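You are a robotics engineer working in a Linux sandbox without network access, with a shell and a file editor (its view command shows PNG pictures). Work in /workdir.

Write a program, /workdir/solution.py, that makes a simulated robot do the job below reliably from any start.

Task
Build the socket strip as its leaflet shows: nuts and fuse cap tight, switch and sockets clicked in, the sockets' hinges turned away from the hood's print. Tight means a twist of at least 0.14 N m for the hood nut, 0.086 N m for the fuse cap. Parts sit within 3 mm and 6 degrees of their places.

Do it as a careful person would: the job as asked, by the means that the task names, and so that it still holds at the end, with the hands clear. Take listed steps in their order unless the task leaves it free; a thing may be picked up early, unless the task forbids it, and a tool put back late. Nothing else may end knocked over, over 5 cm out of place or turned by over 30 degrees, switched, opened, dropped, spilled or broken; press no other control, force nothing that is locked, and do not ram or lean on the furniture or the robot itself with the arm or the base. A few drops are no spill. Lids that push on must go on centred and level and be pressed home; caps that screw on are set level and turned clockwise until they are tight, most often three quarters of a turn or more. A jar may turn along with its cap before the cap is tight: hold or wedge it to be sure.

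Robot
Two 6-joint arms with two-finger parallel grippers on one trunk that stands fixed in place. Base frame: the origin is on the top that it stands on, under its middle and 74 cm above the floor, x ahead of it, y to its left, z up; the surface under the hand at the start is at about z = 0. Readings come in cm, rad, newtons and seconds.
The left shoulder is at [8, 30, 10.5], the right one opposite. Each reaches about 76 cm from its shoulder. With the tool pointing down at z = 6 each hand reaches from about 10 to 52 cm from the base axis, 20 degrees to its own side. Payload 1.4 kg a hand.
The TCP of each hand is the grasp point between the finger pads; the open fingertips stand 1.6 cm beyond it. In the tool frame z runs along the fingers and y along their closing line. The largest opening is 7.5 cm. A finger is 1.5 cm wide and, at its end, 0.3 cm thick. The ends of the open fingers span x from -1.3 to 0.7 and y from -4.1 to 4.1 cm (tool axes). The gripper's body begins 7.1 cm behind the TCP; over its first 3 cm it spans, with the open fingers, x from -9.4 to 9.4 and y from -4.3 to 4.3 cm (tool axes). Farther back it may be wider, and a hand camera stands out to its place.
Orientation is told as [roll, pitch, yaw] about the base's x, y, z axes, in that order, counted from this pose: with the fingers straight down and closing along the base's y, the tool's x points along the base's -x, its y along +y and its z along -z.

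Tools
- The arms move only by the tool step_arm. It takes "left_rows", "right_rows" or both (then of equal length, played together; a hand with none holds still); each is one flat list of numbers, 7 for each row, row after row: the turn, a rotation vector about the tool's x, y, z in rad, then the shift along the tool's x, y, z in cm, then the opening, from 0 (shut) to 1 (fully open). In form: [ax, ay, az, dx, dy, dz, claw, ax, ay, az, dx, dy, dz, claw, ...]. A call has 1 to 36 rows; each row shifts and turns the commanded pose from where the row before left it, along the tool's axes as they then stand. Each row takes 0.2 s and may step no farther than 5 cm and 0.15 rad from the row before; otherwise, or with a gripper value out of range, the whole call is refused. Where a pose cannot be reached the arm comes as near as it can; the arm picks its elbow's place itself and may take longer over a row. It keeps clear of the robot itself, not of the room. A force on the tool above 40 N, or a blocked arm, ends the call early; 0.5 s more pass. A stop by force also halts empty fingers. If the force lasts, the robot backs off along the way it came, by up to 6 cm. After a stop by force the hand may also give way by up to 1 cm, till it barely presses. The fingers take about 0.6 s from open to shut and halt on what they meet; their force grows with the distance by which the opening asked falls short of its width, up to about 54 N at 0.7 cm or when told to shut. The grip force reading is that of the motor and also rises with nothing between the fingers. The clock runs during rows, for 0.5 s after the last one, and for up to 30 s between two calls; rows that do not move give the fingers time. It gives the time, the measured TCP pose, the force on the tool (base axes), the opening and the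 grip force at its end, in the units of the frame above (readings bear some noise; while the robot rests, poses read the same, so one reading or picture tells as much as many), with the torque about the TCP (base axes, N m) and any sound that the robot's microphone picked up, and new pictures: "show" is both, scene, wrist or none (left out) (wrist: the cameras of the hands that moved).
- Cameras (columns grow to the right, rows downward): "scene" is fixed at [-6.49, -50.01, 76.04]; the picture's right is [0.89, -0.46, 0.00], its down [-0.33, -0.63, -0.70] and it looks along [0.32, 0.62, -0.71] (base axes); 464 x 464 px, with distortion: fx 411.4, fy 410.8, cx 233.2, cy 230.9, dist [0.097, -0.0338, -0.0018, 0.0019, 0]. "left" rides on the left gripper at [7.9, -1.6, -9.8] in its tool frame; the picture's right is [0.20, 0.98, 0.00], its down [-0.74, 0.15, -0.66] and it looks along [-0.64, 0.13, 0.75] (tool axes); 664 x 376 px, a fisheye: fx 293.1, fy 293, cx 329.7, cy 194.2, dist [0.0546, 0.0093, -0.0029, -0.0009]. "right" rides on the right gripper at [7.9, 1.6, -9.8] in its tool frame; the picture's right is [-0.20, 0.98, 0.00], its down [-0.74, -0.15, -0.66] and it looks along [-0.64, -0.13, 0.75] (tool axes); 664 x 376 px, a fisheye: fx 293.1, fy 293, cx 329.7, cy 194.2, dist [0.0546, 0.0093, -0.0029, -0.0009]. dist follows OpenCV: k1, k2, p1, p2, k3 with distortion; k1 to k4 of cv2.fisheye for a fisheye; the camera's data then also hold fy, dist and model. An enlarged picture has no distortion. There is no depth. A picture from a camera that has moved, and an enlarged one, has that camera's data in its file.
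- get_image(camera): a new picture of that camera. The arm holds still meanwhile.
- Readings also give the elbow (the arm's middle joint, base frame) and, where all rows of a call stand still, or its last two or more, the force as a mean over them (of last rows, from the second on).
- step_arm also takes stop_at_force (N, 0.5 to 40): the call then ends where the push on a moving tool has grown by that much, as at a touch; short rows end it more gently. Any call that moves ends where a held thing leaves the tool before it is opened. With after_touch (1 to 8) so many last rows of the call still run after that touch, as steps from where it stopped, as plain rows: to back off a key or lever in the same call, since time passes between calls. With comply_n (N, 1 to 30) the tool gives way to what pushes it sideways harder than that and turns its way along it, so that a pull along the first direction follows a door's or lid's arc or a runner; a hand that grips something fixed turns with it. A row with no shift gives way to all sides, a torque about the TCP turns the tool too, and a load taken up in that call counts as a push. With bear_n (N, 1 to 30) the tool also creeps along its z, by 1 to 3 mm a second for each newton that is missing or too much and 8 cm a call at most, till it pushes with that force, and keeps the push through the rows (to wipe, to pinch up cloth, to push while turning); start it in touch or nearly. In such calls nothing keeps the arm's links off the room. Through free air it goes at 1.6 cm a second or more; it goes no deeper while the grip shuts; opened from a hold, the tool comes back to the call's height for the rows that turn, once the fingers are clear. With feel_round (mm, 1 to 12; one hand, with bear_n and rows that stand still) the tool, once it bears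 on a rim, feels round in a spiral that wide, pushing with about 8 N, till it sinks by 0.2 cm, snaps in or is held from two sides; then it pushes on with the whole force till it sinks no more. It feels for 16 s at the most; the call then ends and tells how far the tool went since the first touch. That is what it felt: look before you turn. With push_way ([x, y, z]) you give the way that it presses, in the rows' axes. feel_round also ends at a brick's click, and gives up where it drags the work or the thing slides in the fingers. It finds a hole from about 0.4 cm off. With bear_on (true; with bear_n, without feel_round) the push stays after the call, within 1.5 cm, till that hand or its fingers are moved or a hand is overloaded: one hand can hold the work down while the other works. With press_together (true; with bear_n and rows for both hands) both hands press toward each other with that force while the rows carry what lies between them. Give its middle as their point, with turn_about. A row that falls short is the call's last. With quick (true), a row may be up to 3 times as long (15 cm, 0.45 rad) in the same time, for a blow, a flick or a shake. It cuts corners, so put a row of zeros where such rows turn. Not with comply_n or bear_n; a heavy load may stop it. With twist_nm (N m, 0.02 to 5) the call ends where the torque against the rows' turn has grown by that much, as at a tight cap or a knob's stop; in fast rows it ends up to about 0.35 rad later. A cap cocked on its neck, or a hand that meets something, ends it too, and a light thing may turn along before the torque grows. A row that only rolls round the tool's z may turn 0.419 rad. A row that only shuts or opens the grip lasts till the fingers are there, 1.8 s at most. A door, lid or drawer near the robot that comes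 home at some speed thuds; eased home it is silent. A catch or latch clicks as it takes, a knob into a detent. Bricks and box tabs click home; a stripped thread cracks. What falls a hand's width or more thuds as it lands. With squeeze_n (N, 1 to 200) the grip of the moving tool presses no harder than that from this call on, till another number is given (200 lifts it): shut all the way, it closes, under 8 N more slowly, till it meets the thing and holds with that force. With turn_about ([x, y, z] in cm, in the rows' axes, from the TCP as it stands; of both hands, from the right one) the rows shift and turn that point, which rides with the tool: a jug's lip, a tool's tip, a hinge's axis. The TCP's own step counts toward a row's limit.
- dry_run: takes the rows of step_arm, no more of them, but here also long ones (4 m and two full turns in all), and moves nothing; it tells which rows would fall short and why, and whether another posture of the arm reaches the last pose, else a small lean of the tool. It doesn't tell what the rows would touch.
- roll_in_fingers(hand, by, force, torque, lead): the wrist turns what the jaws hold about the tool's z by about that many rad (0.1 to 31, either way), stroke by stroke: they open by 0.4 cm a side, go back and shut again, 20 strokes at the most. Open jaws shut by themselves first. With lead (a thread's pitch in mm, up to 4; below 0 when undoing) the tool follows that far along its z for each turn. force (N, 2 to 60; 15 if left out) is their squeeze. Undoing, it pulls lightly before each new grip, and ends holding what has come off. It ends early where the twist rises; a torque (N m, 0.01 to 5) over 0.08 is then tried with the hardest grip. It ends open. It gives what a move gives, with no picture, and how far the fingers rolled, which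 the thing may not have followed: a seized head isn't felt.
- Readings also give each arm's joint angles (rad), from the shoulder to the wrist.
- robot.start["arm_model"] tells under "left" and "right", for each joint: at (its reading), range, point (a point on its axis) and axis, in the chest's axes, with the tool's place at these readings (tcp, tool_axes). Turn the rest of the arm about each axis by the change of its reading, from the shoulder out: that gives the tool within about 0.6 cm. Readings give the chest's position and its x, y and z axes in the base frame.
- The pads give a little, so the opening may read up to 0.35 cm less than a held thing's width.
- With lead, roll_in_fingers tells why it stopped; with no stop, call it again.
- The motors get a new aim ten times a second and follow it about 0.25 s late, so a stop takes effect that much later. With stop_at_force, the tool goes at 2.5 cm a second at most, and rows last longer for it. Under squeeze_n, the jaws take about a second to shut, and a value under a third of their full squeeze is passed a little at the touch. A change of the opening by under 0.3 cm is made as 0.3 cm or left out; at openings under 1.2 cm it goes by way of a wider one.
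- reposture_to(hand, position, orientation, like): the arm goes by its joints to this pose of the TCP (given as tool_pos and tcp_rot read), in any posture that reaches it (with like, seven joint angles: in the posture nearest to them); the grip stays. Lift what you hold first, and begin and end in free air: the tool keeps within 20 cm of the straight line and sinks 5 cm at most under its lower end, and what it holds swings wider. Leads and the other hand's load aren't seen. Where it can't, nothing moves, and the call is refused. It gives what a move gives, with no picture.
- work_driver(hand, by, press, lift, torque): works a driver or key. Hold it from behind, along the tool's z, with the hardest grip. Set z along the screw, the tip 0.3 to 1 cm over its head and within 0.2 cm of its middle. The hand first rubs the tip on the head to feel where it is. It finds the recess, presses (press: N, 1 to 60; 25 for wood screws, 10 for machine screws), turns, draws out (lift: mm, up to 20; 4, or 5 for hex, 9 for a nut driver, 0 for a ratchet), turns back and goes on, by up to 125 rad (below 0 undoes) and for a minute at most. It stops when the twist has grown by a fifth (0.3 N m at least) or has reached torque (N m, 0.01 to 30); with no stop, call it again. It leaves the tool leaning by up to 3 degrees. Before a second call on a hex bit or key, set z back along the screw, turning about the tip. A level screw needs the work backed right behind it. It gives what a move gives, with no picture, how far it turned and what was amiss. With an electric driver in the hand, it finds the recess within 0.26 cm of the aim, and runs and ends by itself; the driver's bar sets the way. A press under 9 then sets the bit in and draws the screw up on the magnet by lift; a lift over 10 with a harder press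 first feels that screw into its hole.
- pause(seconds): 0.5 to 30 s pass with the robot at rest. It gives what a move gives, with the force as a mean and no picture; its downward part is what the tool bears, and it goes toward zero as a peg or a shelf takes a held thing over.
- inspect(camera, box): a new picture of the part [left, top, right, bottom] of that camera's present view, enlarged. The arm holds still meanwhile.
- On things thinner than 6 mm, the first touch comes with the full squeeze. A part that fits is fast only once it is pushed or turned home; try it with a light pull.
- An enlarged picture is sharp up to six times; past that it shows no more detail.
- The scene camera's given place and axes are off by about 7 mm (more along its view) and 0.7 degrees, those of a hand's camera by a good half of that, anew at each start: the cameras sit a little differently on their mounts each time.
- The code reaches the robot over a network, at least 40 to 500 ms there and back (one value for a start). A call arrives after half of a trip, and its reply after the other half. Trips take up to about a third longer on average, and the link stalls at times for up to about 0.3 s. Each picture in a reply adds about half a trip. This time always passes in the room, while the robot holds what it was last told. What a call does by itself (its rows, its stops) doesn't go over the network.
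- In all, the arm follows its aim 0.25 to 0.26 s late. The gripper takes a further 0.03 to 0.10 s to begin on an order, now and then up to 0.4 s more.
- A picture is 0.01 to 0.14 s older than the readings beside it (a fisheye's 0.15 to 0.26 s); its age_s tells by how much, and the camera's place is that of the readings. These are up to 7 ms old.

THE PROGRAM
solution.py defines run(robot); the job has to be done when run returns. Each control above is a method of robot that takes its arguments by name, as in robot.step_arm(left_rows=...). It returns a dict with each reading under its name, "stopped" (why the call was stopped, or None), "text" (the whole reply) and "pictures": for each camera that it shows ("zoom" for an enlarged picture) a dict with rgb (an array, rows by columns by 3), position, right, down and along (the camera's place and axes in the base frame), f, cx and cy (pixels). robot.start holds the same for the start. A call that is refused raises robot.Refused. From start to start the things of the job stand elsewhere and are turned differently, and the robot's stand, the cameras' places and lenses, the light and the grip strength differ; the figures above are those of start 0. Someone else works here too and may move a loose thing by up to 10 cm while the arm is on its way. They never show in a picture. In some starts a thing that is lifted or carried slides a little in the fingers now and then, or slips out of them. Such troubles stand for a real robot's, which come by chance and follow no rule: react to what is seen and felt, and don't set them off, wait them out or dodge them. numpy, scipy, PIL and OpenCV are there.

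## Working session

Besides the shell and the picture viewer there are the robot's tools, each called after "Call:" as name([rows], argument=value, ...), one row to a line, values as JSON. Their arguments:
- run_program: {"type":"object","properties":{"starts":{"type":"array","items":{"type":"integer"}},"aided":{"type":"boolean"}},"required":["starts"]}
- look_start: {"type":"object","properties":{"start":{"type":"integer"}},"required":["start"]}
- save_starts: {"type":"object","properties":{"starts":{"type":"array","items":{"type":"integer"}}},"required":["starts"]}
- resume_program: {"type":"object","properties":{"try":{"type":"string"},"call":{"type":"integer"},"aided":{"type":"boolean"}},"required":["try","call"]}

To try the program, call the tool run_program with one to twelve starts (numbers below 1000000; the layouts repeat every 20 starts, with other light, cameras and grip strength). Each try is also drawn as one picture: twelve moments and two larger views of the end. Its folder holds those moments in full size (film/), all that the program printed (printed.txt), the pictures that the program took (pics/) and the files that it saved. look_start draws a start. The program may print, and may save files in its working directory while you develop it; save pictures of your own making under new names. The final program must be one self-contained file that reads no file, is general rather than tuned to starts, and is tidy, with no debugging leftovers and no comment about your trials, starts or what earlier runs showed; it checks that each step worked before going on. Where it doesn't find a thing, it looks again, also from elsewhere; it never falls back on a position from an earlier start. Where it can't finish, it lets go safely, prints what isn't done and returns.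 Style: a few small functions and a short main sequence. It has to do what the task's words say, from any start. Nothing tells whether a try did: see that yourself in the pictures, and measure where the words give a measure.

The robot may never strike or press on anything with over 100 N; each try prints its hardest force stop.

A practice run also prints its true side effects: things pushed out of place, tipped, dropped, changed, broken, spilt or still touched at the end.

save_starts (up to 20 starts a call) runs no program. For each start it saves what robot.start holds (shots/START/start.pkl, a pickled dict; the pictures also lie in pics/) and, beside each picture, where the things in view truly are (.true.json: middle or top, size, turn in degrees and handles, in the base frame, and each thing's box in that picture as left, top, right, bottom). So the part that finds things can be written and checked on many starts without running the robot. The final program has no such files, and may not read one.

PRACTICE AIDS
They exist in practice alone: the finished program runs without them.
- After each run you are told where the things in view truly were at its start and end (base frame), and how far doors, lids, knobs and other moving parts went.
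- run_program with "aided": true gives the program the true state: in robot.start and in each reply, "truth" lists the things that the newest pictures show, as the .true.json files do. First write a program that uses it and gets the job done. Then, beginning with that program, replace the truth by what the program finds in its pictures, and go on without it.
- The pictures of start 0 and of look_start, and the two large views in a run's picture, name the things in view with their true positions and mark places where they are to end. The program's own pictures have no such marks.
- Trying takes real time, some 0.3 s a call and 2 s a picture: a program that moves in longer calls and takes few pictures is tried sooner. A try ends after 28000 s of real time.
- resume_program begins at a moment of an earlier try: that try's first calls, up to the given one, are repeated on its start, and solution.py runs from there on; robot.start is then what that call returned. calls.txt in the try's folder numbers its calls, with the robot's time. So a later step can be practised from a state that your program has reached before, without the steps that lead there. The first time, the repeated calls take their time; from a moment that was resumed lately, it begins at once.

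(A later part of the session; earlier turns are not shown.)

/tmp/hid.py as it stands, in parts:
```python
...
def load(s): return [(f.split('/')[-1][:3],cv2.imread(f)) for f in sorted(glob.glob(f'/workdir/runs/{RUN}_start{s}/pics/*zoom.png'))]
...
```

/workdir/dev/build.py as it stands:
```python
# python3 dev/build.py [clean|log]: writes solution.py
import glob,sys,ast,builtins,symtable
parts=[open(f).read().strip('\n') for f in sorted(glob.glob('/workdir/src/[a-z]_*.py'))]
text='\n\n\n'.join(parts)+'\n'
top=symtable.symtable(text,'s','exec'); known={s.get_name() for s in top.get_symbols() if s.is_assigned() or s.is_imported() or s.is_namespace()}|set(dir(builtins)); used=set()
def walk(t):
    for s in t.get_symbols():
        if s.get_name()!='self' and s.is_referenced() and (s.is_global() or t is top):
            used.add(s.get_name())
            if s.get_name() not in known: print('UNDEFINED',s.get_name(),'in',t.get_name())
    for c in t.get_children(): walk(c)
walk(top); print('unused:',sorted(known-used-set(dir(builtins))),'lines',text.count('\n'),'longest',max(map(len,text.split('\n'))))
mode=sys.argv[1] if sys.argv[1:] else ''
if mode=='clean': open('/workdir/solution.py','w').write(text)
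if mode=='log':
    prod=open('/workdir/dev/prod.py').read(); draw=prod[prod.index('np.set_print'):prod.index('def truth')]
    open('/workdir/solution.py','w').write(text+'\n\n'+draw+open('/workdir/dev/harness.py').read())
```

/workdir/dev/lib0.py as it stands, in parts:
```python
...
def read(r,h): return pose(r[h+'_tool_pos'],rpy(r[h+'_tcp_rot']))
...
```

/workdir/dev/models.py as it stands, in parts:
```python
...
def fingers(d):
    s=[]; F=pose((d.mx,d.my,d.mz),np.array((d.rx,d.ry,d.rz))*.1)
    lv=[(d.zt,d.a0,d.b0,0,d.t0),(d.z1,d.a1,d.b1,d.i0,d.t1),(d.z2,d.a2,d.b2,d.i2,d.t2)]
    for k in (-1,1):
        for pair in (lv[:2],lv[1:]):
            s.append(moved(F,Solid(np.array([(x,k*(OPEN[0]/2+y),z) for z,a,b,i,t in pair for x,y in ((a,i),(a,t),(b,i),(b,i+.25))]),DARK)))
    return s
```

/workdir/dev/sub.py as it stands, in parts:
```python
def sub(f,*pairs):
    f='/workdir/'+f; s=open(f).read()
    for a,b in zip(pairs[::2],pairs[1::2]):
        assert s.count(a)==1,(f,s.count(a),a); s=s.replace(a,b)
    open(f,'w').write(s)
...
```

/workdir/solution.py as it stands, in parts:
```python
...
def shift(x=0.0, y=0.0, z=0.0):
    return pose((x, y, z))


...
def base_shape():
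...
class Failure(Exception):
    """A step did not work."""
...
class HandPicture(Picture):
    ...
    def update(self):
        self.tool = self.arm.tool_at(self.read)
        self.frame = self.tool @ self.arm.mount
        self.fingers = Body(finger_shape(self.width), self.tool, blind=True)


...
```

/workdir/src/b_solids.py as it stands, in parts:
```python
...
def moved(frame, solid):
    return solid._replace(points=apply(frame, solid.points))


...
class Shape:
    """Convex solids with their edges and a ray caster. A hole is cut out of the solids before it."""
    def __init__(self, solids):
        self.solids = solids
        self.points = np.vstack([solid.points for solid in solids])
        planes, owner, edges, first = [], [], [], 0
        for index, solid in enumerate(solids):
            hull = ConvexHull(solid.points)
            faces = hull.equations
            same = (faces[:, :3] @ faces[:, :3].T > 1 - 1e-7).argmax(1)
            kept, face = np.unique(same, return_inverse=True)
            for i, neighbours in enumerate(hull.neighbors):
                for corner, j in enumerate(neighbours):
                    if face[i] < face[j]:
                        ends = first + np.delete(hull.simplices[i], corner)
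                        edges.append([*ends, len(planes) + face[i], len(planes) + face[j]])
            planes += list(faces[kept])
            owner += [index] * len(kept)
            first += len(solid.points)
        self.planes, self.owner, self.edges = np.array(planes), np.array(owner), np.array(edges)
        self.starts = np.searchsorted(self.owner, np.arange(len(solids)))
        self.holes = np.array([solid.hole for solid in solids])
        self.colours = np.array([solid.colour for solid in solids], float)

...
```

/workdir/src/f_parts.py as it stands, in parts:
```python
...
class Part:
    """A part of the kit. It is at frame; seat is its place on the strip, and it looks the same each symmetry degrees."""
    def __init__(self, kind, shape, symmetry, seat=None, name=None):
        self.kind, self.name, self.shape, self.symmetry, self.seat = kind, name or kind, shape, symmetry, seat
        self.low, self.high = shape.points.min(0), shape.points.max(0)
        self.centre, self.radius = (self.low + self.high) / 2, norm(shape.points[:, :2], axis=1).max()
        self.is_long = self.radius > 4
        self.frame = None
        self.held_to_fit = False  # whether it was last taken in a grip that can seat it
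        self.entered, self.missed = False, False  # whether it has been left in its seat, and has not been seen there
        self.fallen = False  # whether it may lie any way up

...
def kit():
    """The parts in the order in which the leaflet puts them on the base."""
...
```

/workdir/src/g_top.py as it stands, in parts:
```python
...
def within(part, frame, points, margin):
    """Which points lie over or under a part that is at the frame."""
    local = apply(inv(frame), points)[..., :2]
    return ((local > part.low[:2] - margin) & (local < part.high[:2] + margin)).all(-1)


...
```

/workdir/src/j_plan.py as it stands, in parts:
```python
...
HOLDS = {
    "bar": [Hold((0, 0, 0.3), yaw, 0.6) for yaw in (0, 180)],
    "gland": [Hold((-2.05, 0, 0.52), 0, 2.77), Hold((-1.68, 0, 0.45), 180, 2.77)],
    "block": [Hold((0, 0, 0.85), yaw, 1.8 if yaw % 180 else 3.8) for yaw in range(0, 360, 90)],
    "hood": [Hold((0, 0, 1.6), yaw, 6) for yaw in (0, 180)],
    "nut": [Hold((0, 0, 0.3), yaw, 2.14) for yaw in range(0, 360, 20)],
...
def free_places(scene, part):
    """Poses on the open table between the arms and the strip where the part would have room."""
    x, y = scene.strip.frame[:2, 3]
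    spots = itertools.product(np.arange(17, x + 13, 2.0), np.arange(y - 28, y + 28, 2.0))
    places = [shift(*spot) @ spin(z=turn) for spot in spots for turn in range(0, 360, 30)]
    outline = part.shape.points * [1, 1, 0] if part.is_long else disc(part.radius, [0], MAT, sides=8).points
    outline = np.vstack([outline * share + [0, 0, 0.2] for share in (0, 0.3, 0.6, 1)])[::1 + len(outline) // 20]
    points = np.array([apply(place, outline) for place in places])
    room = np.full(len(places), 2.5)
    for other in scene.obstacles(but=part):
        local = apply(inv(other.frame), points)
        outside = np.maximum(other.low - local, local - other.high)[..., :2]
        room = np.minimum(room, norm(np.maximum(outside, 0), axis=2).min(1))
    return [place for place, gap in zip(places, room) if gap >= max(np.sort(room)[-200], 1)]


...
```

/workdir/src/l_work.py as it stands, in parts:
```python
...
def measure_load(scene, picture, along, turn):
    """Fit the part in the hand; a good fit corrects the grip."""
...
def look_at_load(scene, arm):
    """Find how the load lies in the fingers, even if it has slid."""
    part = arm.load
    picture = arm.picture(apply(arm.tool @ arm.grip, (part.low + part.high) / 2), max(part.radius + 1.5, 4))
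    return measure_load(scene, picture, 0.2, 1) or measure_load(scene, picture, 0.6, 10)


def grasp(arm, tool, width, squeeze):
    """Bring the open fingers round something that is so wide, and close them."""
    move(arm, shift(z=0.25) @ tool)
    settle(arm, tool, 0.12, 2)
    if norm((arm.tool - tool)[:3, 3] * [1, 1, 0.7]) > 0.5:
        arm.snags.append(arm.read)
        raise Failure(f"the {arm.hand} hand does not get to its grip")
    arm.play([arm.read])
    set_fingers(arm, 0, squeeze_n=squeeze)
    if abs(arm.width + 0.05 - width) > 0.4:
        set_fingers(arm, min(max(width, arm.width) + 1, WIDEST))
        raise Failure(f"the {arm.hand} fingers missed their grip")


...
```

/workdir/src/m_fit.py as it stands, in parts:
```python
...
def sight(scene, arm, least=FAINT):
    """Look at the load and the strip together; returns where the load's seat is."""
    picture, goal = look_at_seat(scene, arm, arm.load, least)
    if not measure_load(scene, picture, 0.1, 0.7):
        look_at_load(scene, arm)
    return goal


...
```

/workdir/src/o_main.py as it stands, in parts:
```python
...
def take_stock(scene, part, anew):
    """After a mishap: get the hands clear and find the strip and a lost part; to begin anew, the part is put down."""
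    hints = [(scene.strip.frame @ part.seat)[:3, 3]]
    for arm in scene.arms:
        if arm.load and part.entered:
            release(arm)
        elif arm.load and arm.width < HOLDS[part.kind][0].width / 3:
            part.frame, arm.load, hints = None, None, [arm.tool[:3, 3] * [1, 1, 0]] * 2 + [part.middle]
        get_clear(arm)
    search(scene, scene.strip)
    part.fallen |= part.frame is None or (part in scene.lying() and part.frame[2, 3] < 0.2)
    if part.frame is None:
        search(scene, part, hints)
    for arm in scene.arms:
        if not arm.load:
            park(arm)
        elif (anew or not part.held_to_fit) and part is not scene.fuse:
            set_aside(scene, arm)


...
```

View /tmp/a.png

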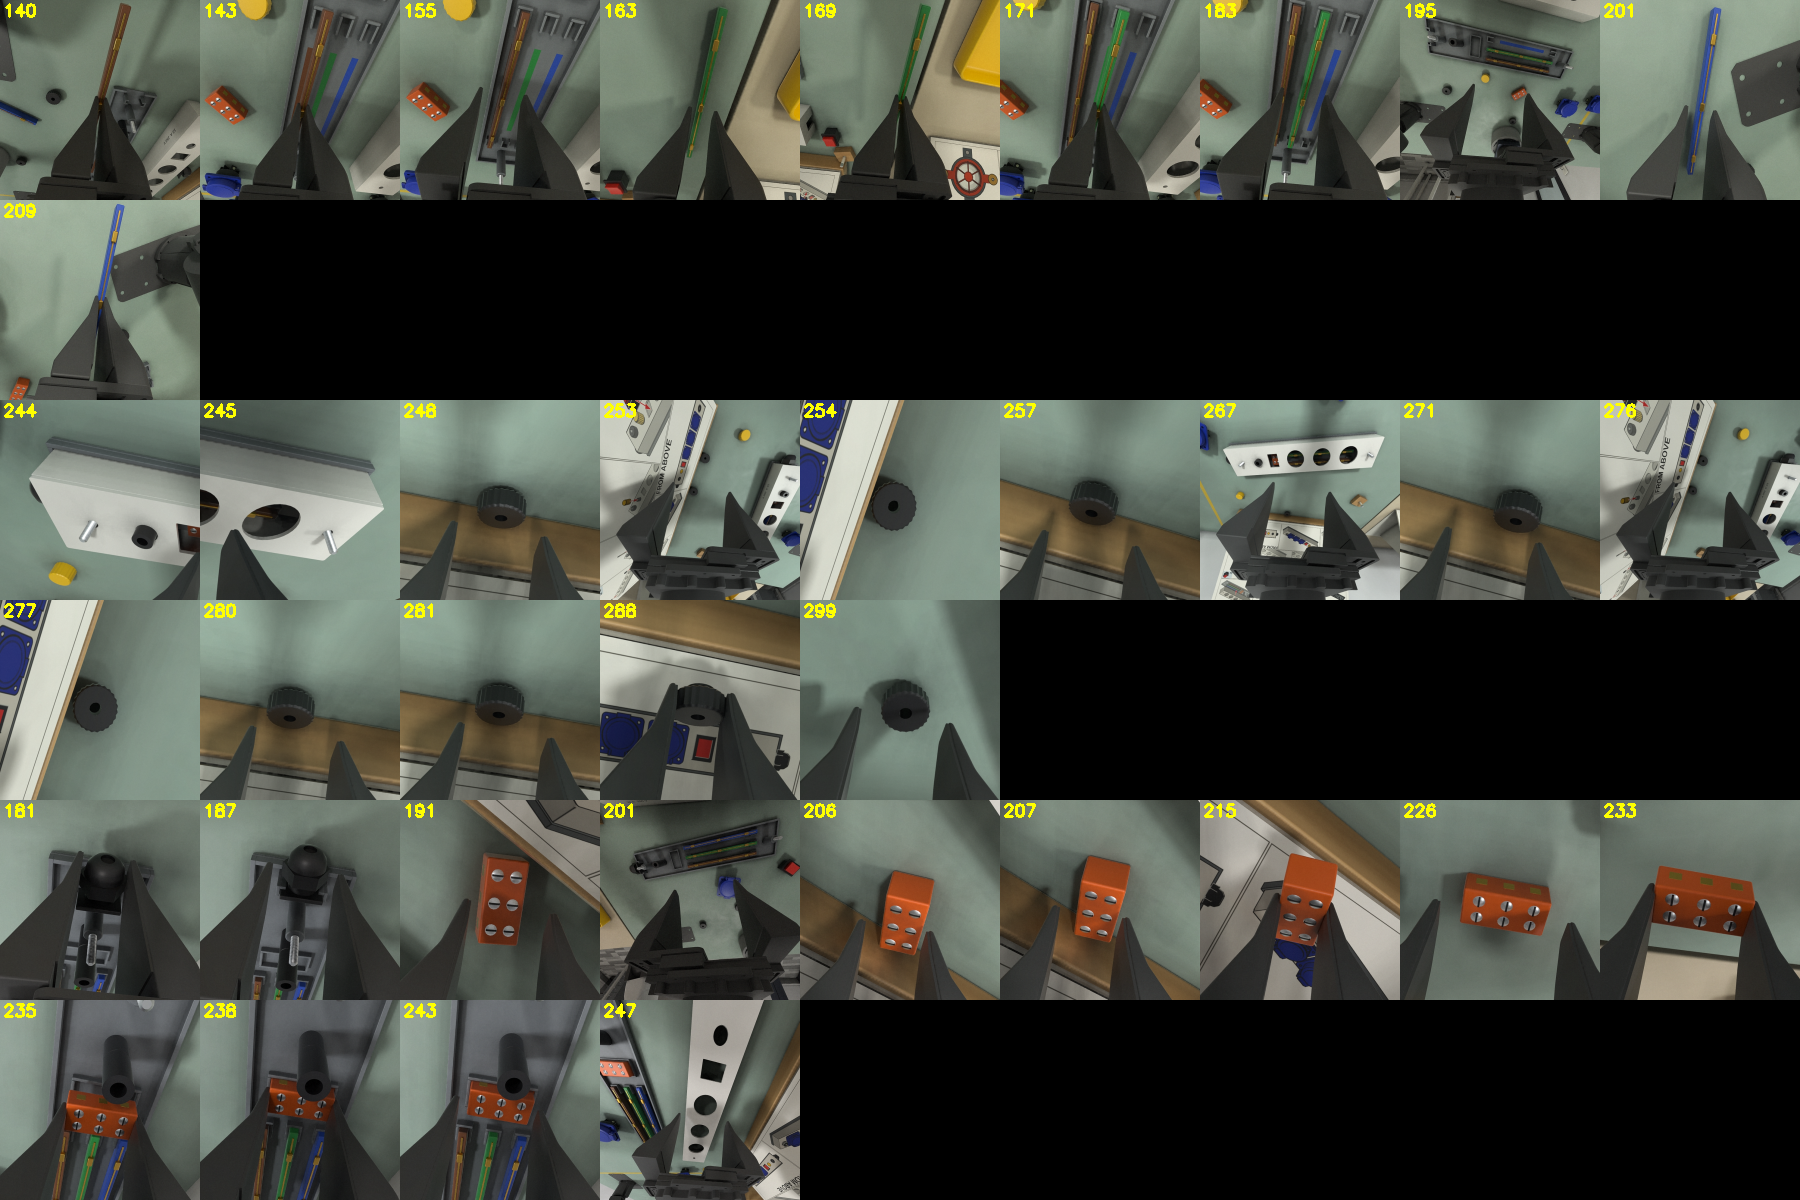

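```bash
cd /workdir && export OMP_NUM_THREADS=1 && cat > /tmp/e.py <<'E'
exec(open('/workdir/dev/sub.py').read())
sub('src/b_solids.py','''        self.points = np.vstack([solid.points for solid in solids])
''','''        self.points = np.vstack([solid.points for solid in solids])
        self.low, self.high = self.points.min(0), self.points.max(0)
''')
sub('src/f_parts.py','shape.points.min(0), shape.points.max(0)','shape.low, shape.high')
sub('src/g_top.py','''    """Which points lie over or under a part that is at the frame."""''','''    """Which points lie over or under a part that is at the frame, or what has been fitted to it."""''',
 '(local > part.low[:2] - margin) & (local < part.high[:2] + margin)','(local > part.shape.low[:2] - margin) & (local < part.shape.high[:2] + margin)')
sub('src/j_plan.py','np.maximum(other.low - local, local - other.high)','np.maximum(other.shape.low - local, local - other.shape.high)')
sub('src/l_work.py','''def grasp(arm''','''def has_slipped(arm):
    """Whether the fingers have closed where the load should be."""
    return arm.width < HOLDS[arm.load.kind][0].width / 3


def grasp(arm''')
sub('src/m_fit.py','''    if not measure_load(scene, picture, 0.1, 0.7):
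        look_at_load(scene, arm)
''','''    if not measure_load(scene, picture, 0.1, 0.7) and not look_at_load(scene, arm) and has_slipped(arm):
        raise Failure(f"the {arm.load.name} has slipped out of the fingers")
''')
sub('src/o_main.py','arm.load and arm.width < HOLDS[part.kind][0].width / 3','arm.load and has_slipped(arm)')
E
python3 /tmp/e.py && python3 dev/build.py clean && diff dev/old/solution052.py solution.py; cat dev/fake.py | head -50; (timeout 100 python3 dev/mock.py 13 2>&1 | tail -2 &  timeout 100 python3 dev/mock.py 9 2>&1 | tail -2; wait)
python3 - <<'E'
import runpy
g=runpy.run_path('/workdir/solution.py'); globals().update(g)
strip=Part("base",base_shape(),360); K=kit(); gl=K[3]
print('before',within(strip,shift(),np.array([[-16.5,0,.6],[-17.5,0,.6],[-19,0,.6]]),0))
strip.shape=Shape([moved(gl.seat,s) for s in gl.shape.solids]+base_shape().solids)
print('after',within(strip,shift(),np.array([[-16.5,0,.6],[-17.5,0,.6],[-19,0,.6]]),0),strip.shape.low,strip.low)
E
```

```text
unused: ['_', 'run'] lines 2172 longest 130
94a95
>         self.low, self.high = self.points.min(0), self.points.max(0)
745c746
<         self.low, self.high = shape.points.min(0), shape.points.max(0)
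---
>         self.low, self.high = shape.low, shape.high
926c927
<     """Which points lie over or under a part that is at the frame."""
---
>     """Which points lie over or under a part that is at the frame, or what has been fitted to it."""
928c929
<     return ((local > part.low[:2] - margin) & (local < part.high[:2] + margin)).all(-1)
---
>     return ((local > part.shape.low[:2] - margin) & (local < part.shape.high[:2] + margin)).all(-1)
1358c1359
<         outside = np.maximum(other.low - local, local - other.high)[..., :2]
---
>         outside = np.maximum(other.shape.low - local, local - other.shape.high)[..., :2]
1601a1603,1607
> def has_slipped(arm):
>     """Whether the fingers have closed where the load should be."""
>     return arm.width < HOLDS[arm.load.kind][0].width / 3
> 
> 
1739,1740c1745,1746
<     if not measure_load(scene, picture, 0.1, 0.7):
<         look_at_load(scene, arm)
---
>     if not measure_load(scene, picture, 0.1, 0.7) and not look_at_load(scene, arm) and has_slipped(arm):
>         raise Failure(f"the {arm.load.name} has slipped out of the fingers")
2117c2123
<         elif arm.load and arm.width < HOLDS[part.kind][0].width / 3:
---
>         elif arm.load and has_slipped(arm):
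# replays a recorded run: Fake(run,first) answers each call after `first` with the recorded reply
class Done(Exception): pass
def read_log(run):
    f=open(f'/workdir/runs/{run}/log.pkl','rb')
    while True:
        try: yield pickle.load(f)
        except EOFError: return
class Fake:
    class Refused(Exception): pass
    def __init__(s,run,first=0,last=10**9):
        s.log=read_log(run); s.start=_unpack(next(s.log)); s.first=first; s.last=last
    def __getattr__(s,name):
        def call(**k):
            for n,nm,kk,r in s.log:
                if n>s.last: break
                if n>s.first:
                    assert nm==name,(n,nm,name)
                    if isinstance(r,str): raise s.Refused(r)
                    return _unpack(r)
            raise Done
        return call
def replay(run,first,last):
    """scene after replaying from a checkpoint (or the start) up to call last; also the frames of the stack"""
    d='/tmp/rp/'+run; os.makedirs(d,exist_ok=True); os.chdir(d); open('res.txt','w'); open('fits.pkl','w')
    try:
        if first: scene=resume(Fake(run,first,last),run,first,True); go_on(scene)
        else: scene=Scene(Tap(Fake(run,0,last),0,True)); survey(scene); go_on(scene)
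    except Done as e:
        tb=e.__traceback__; stack={}
        while tb: stack[tb.tb_frame.f_code.co_name]=tb.tb_frame.f_locals; tb=tb.tb_next
        return scene,stack
    return scene,{}
1323.1999999999998 {'step': 498, 'inspect': 102, 'dry': 37}
1315.5999999999997 {'step': 495, 'inspect': 100, 'dry': 35}
before [False False False]
after [ True  True False] [-17.75  -3.35   0.  ] [-16.15  -3.35   0.  ]
```

```bash
cd /workdir && cp solution.py dev/old/solution054.py && cp -r src dev/old/src054
```

```text
(no output)
```

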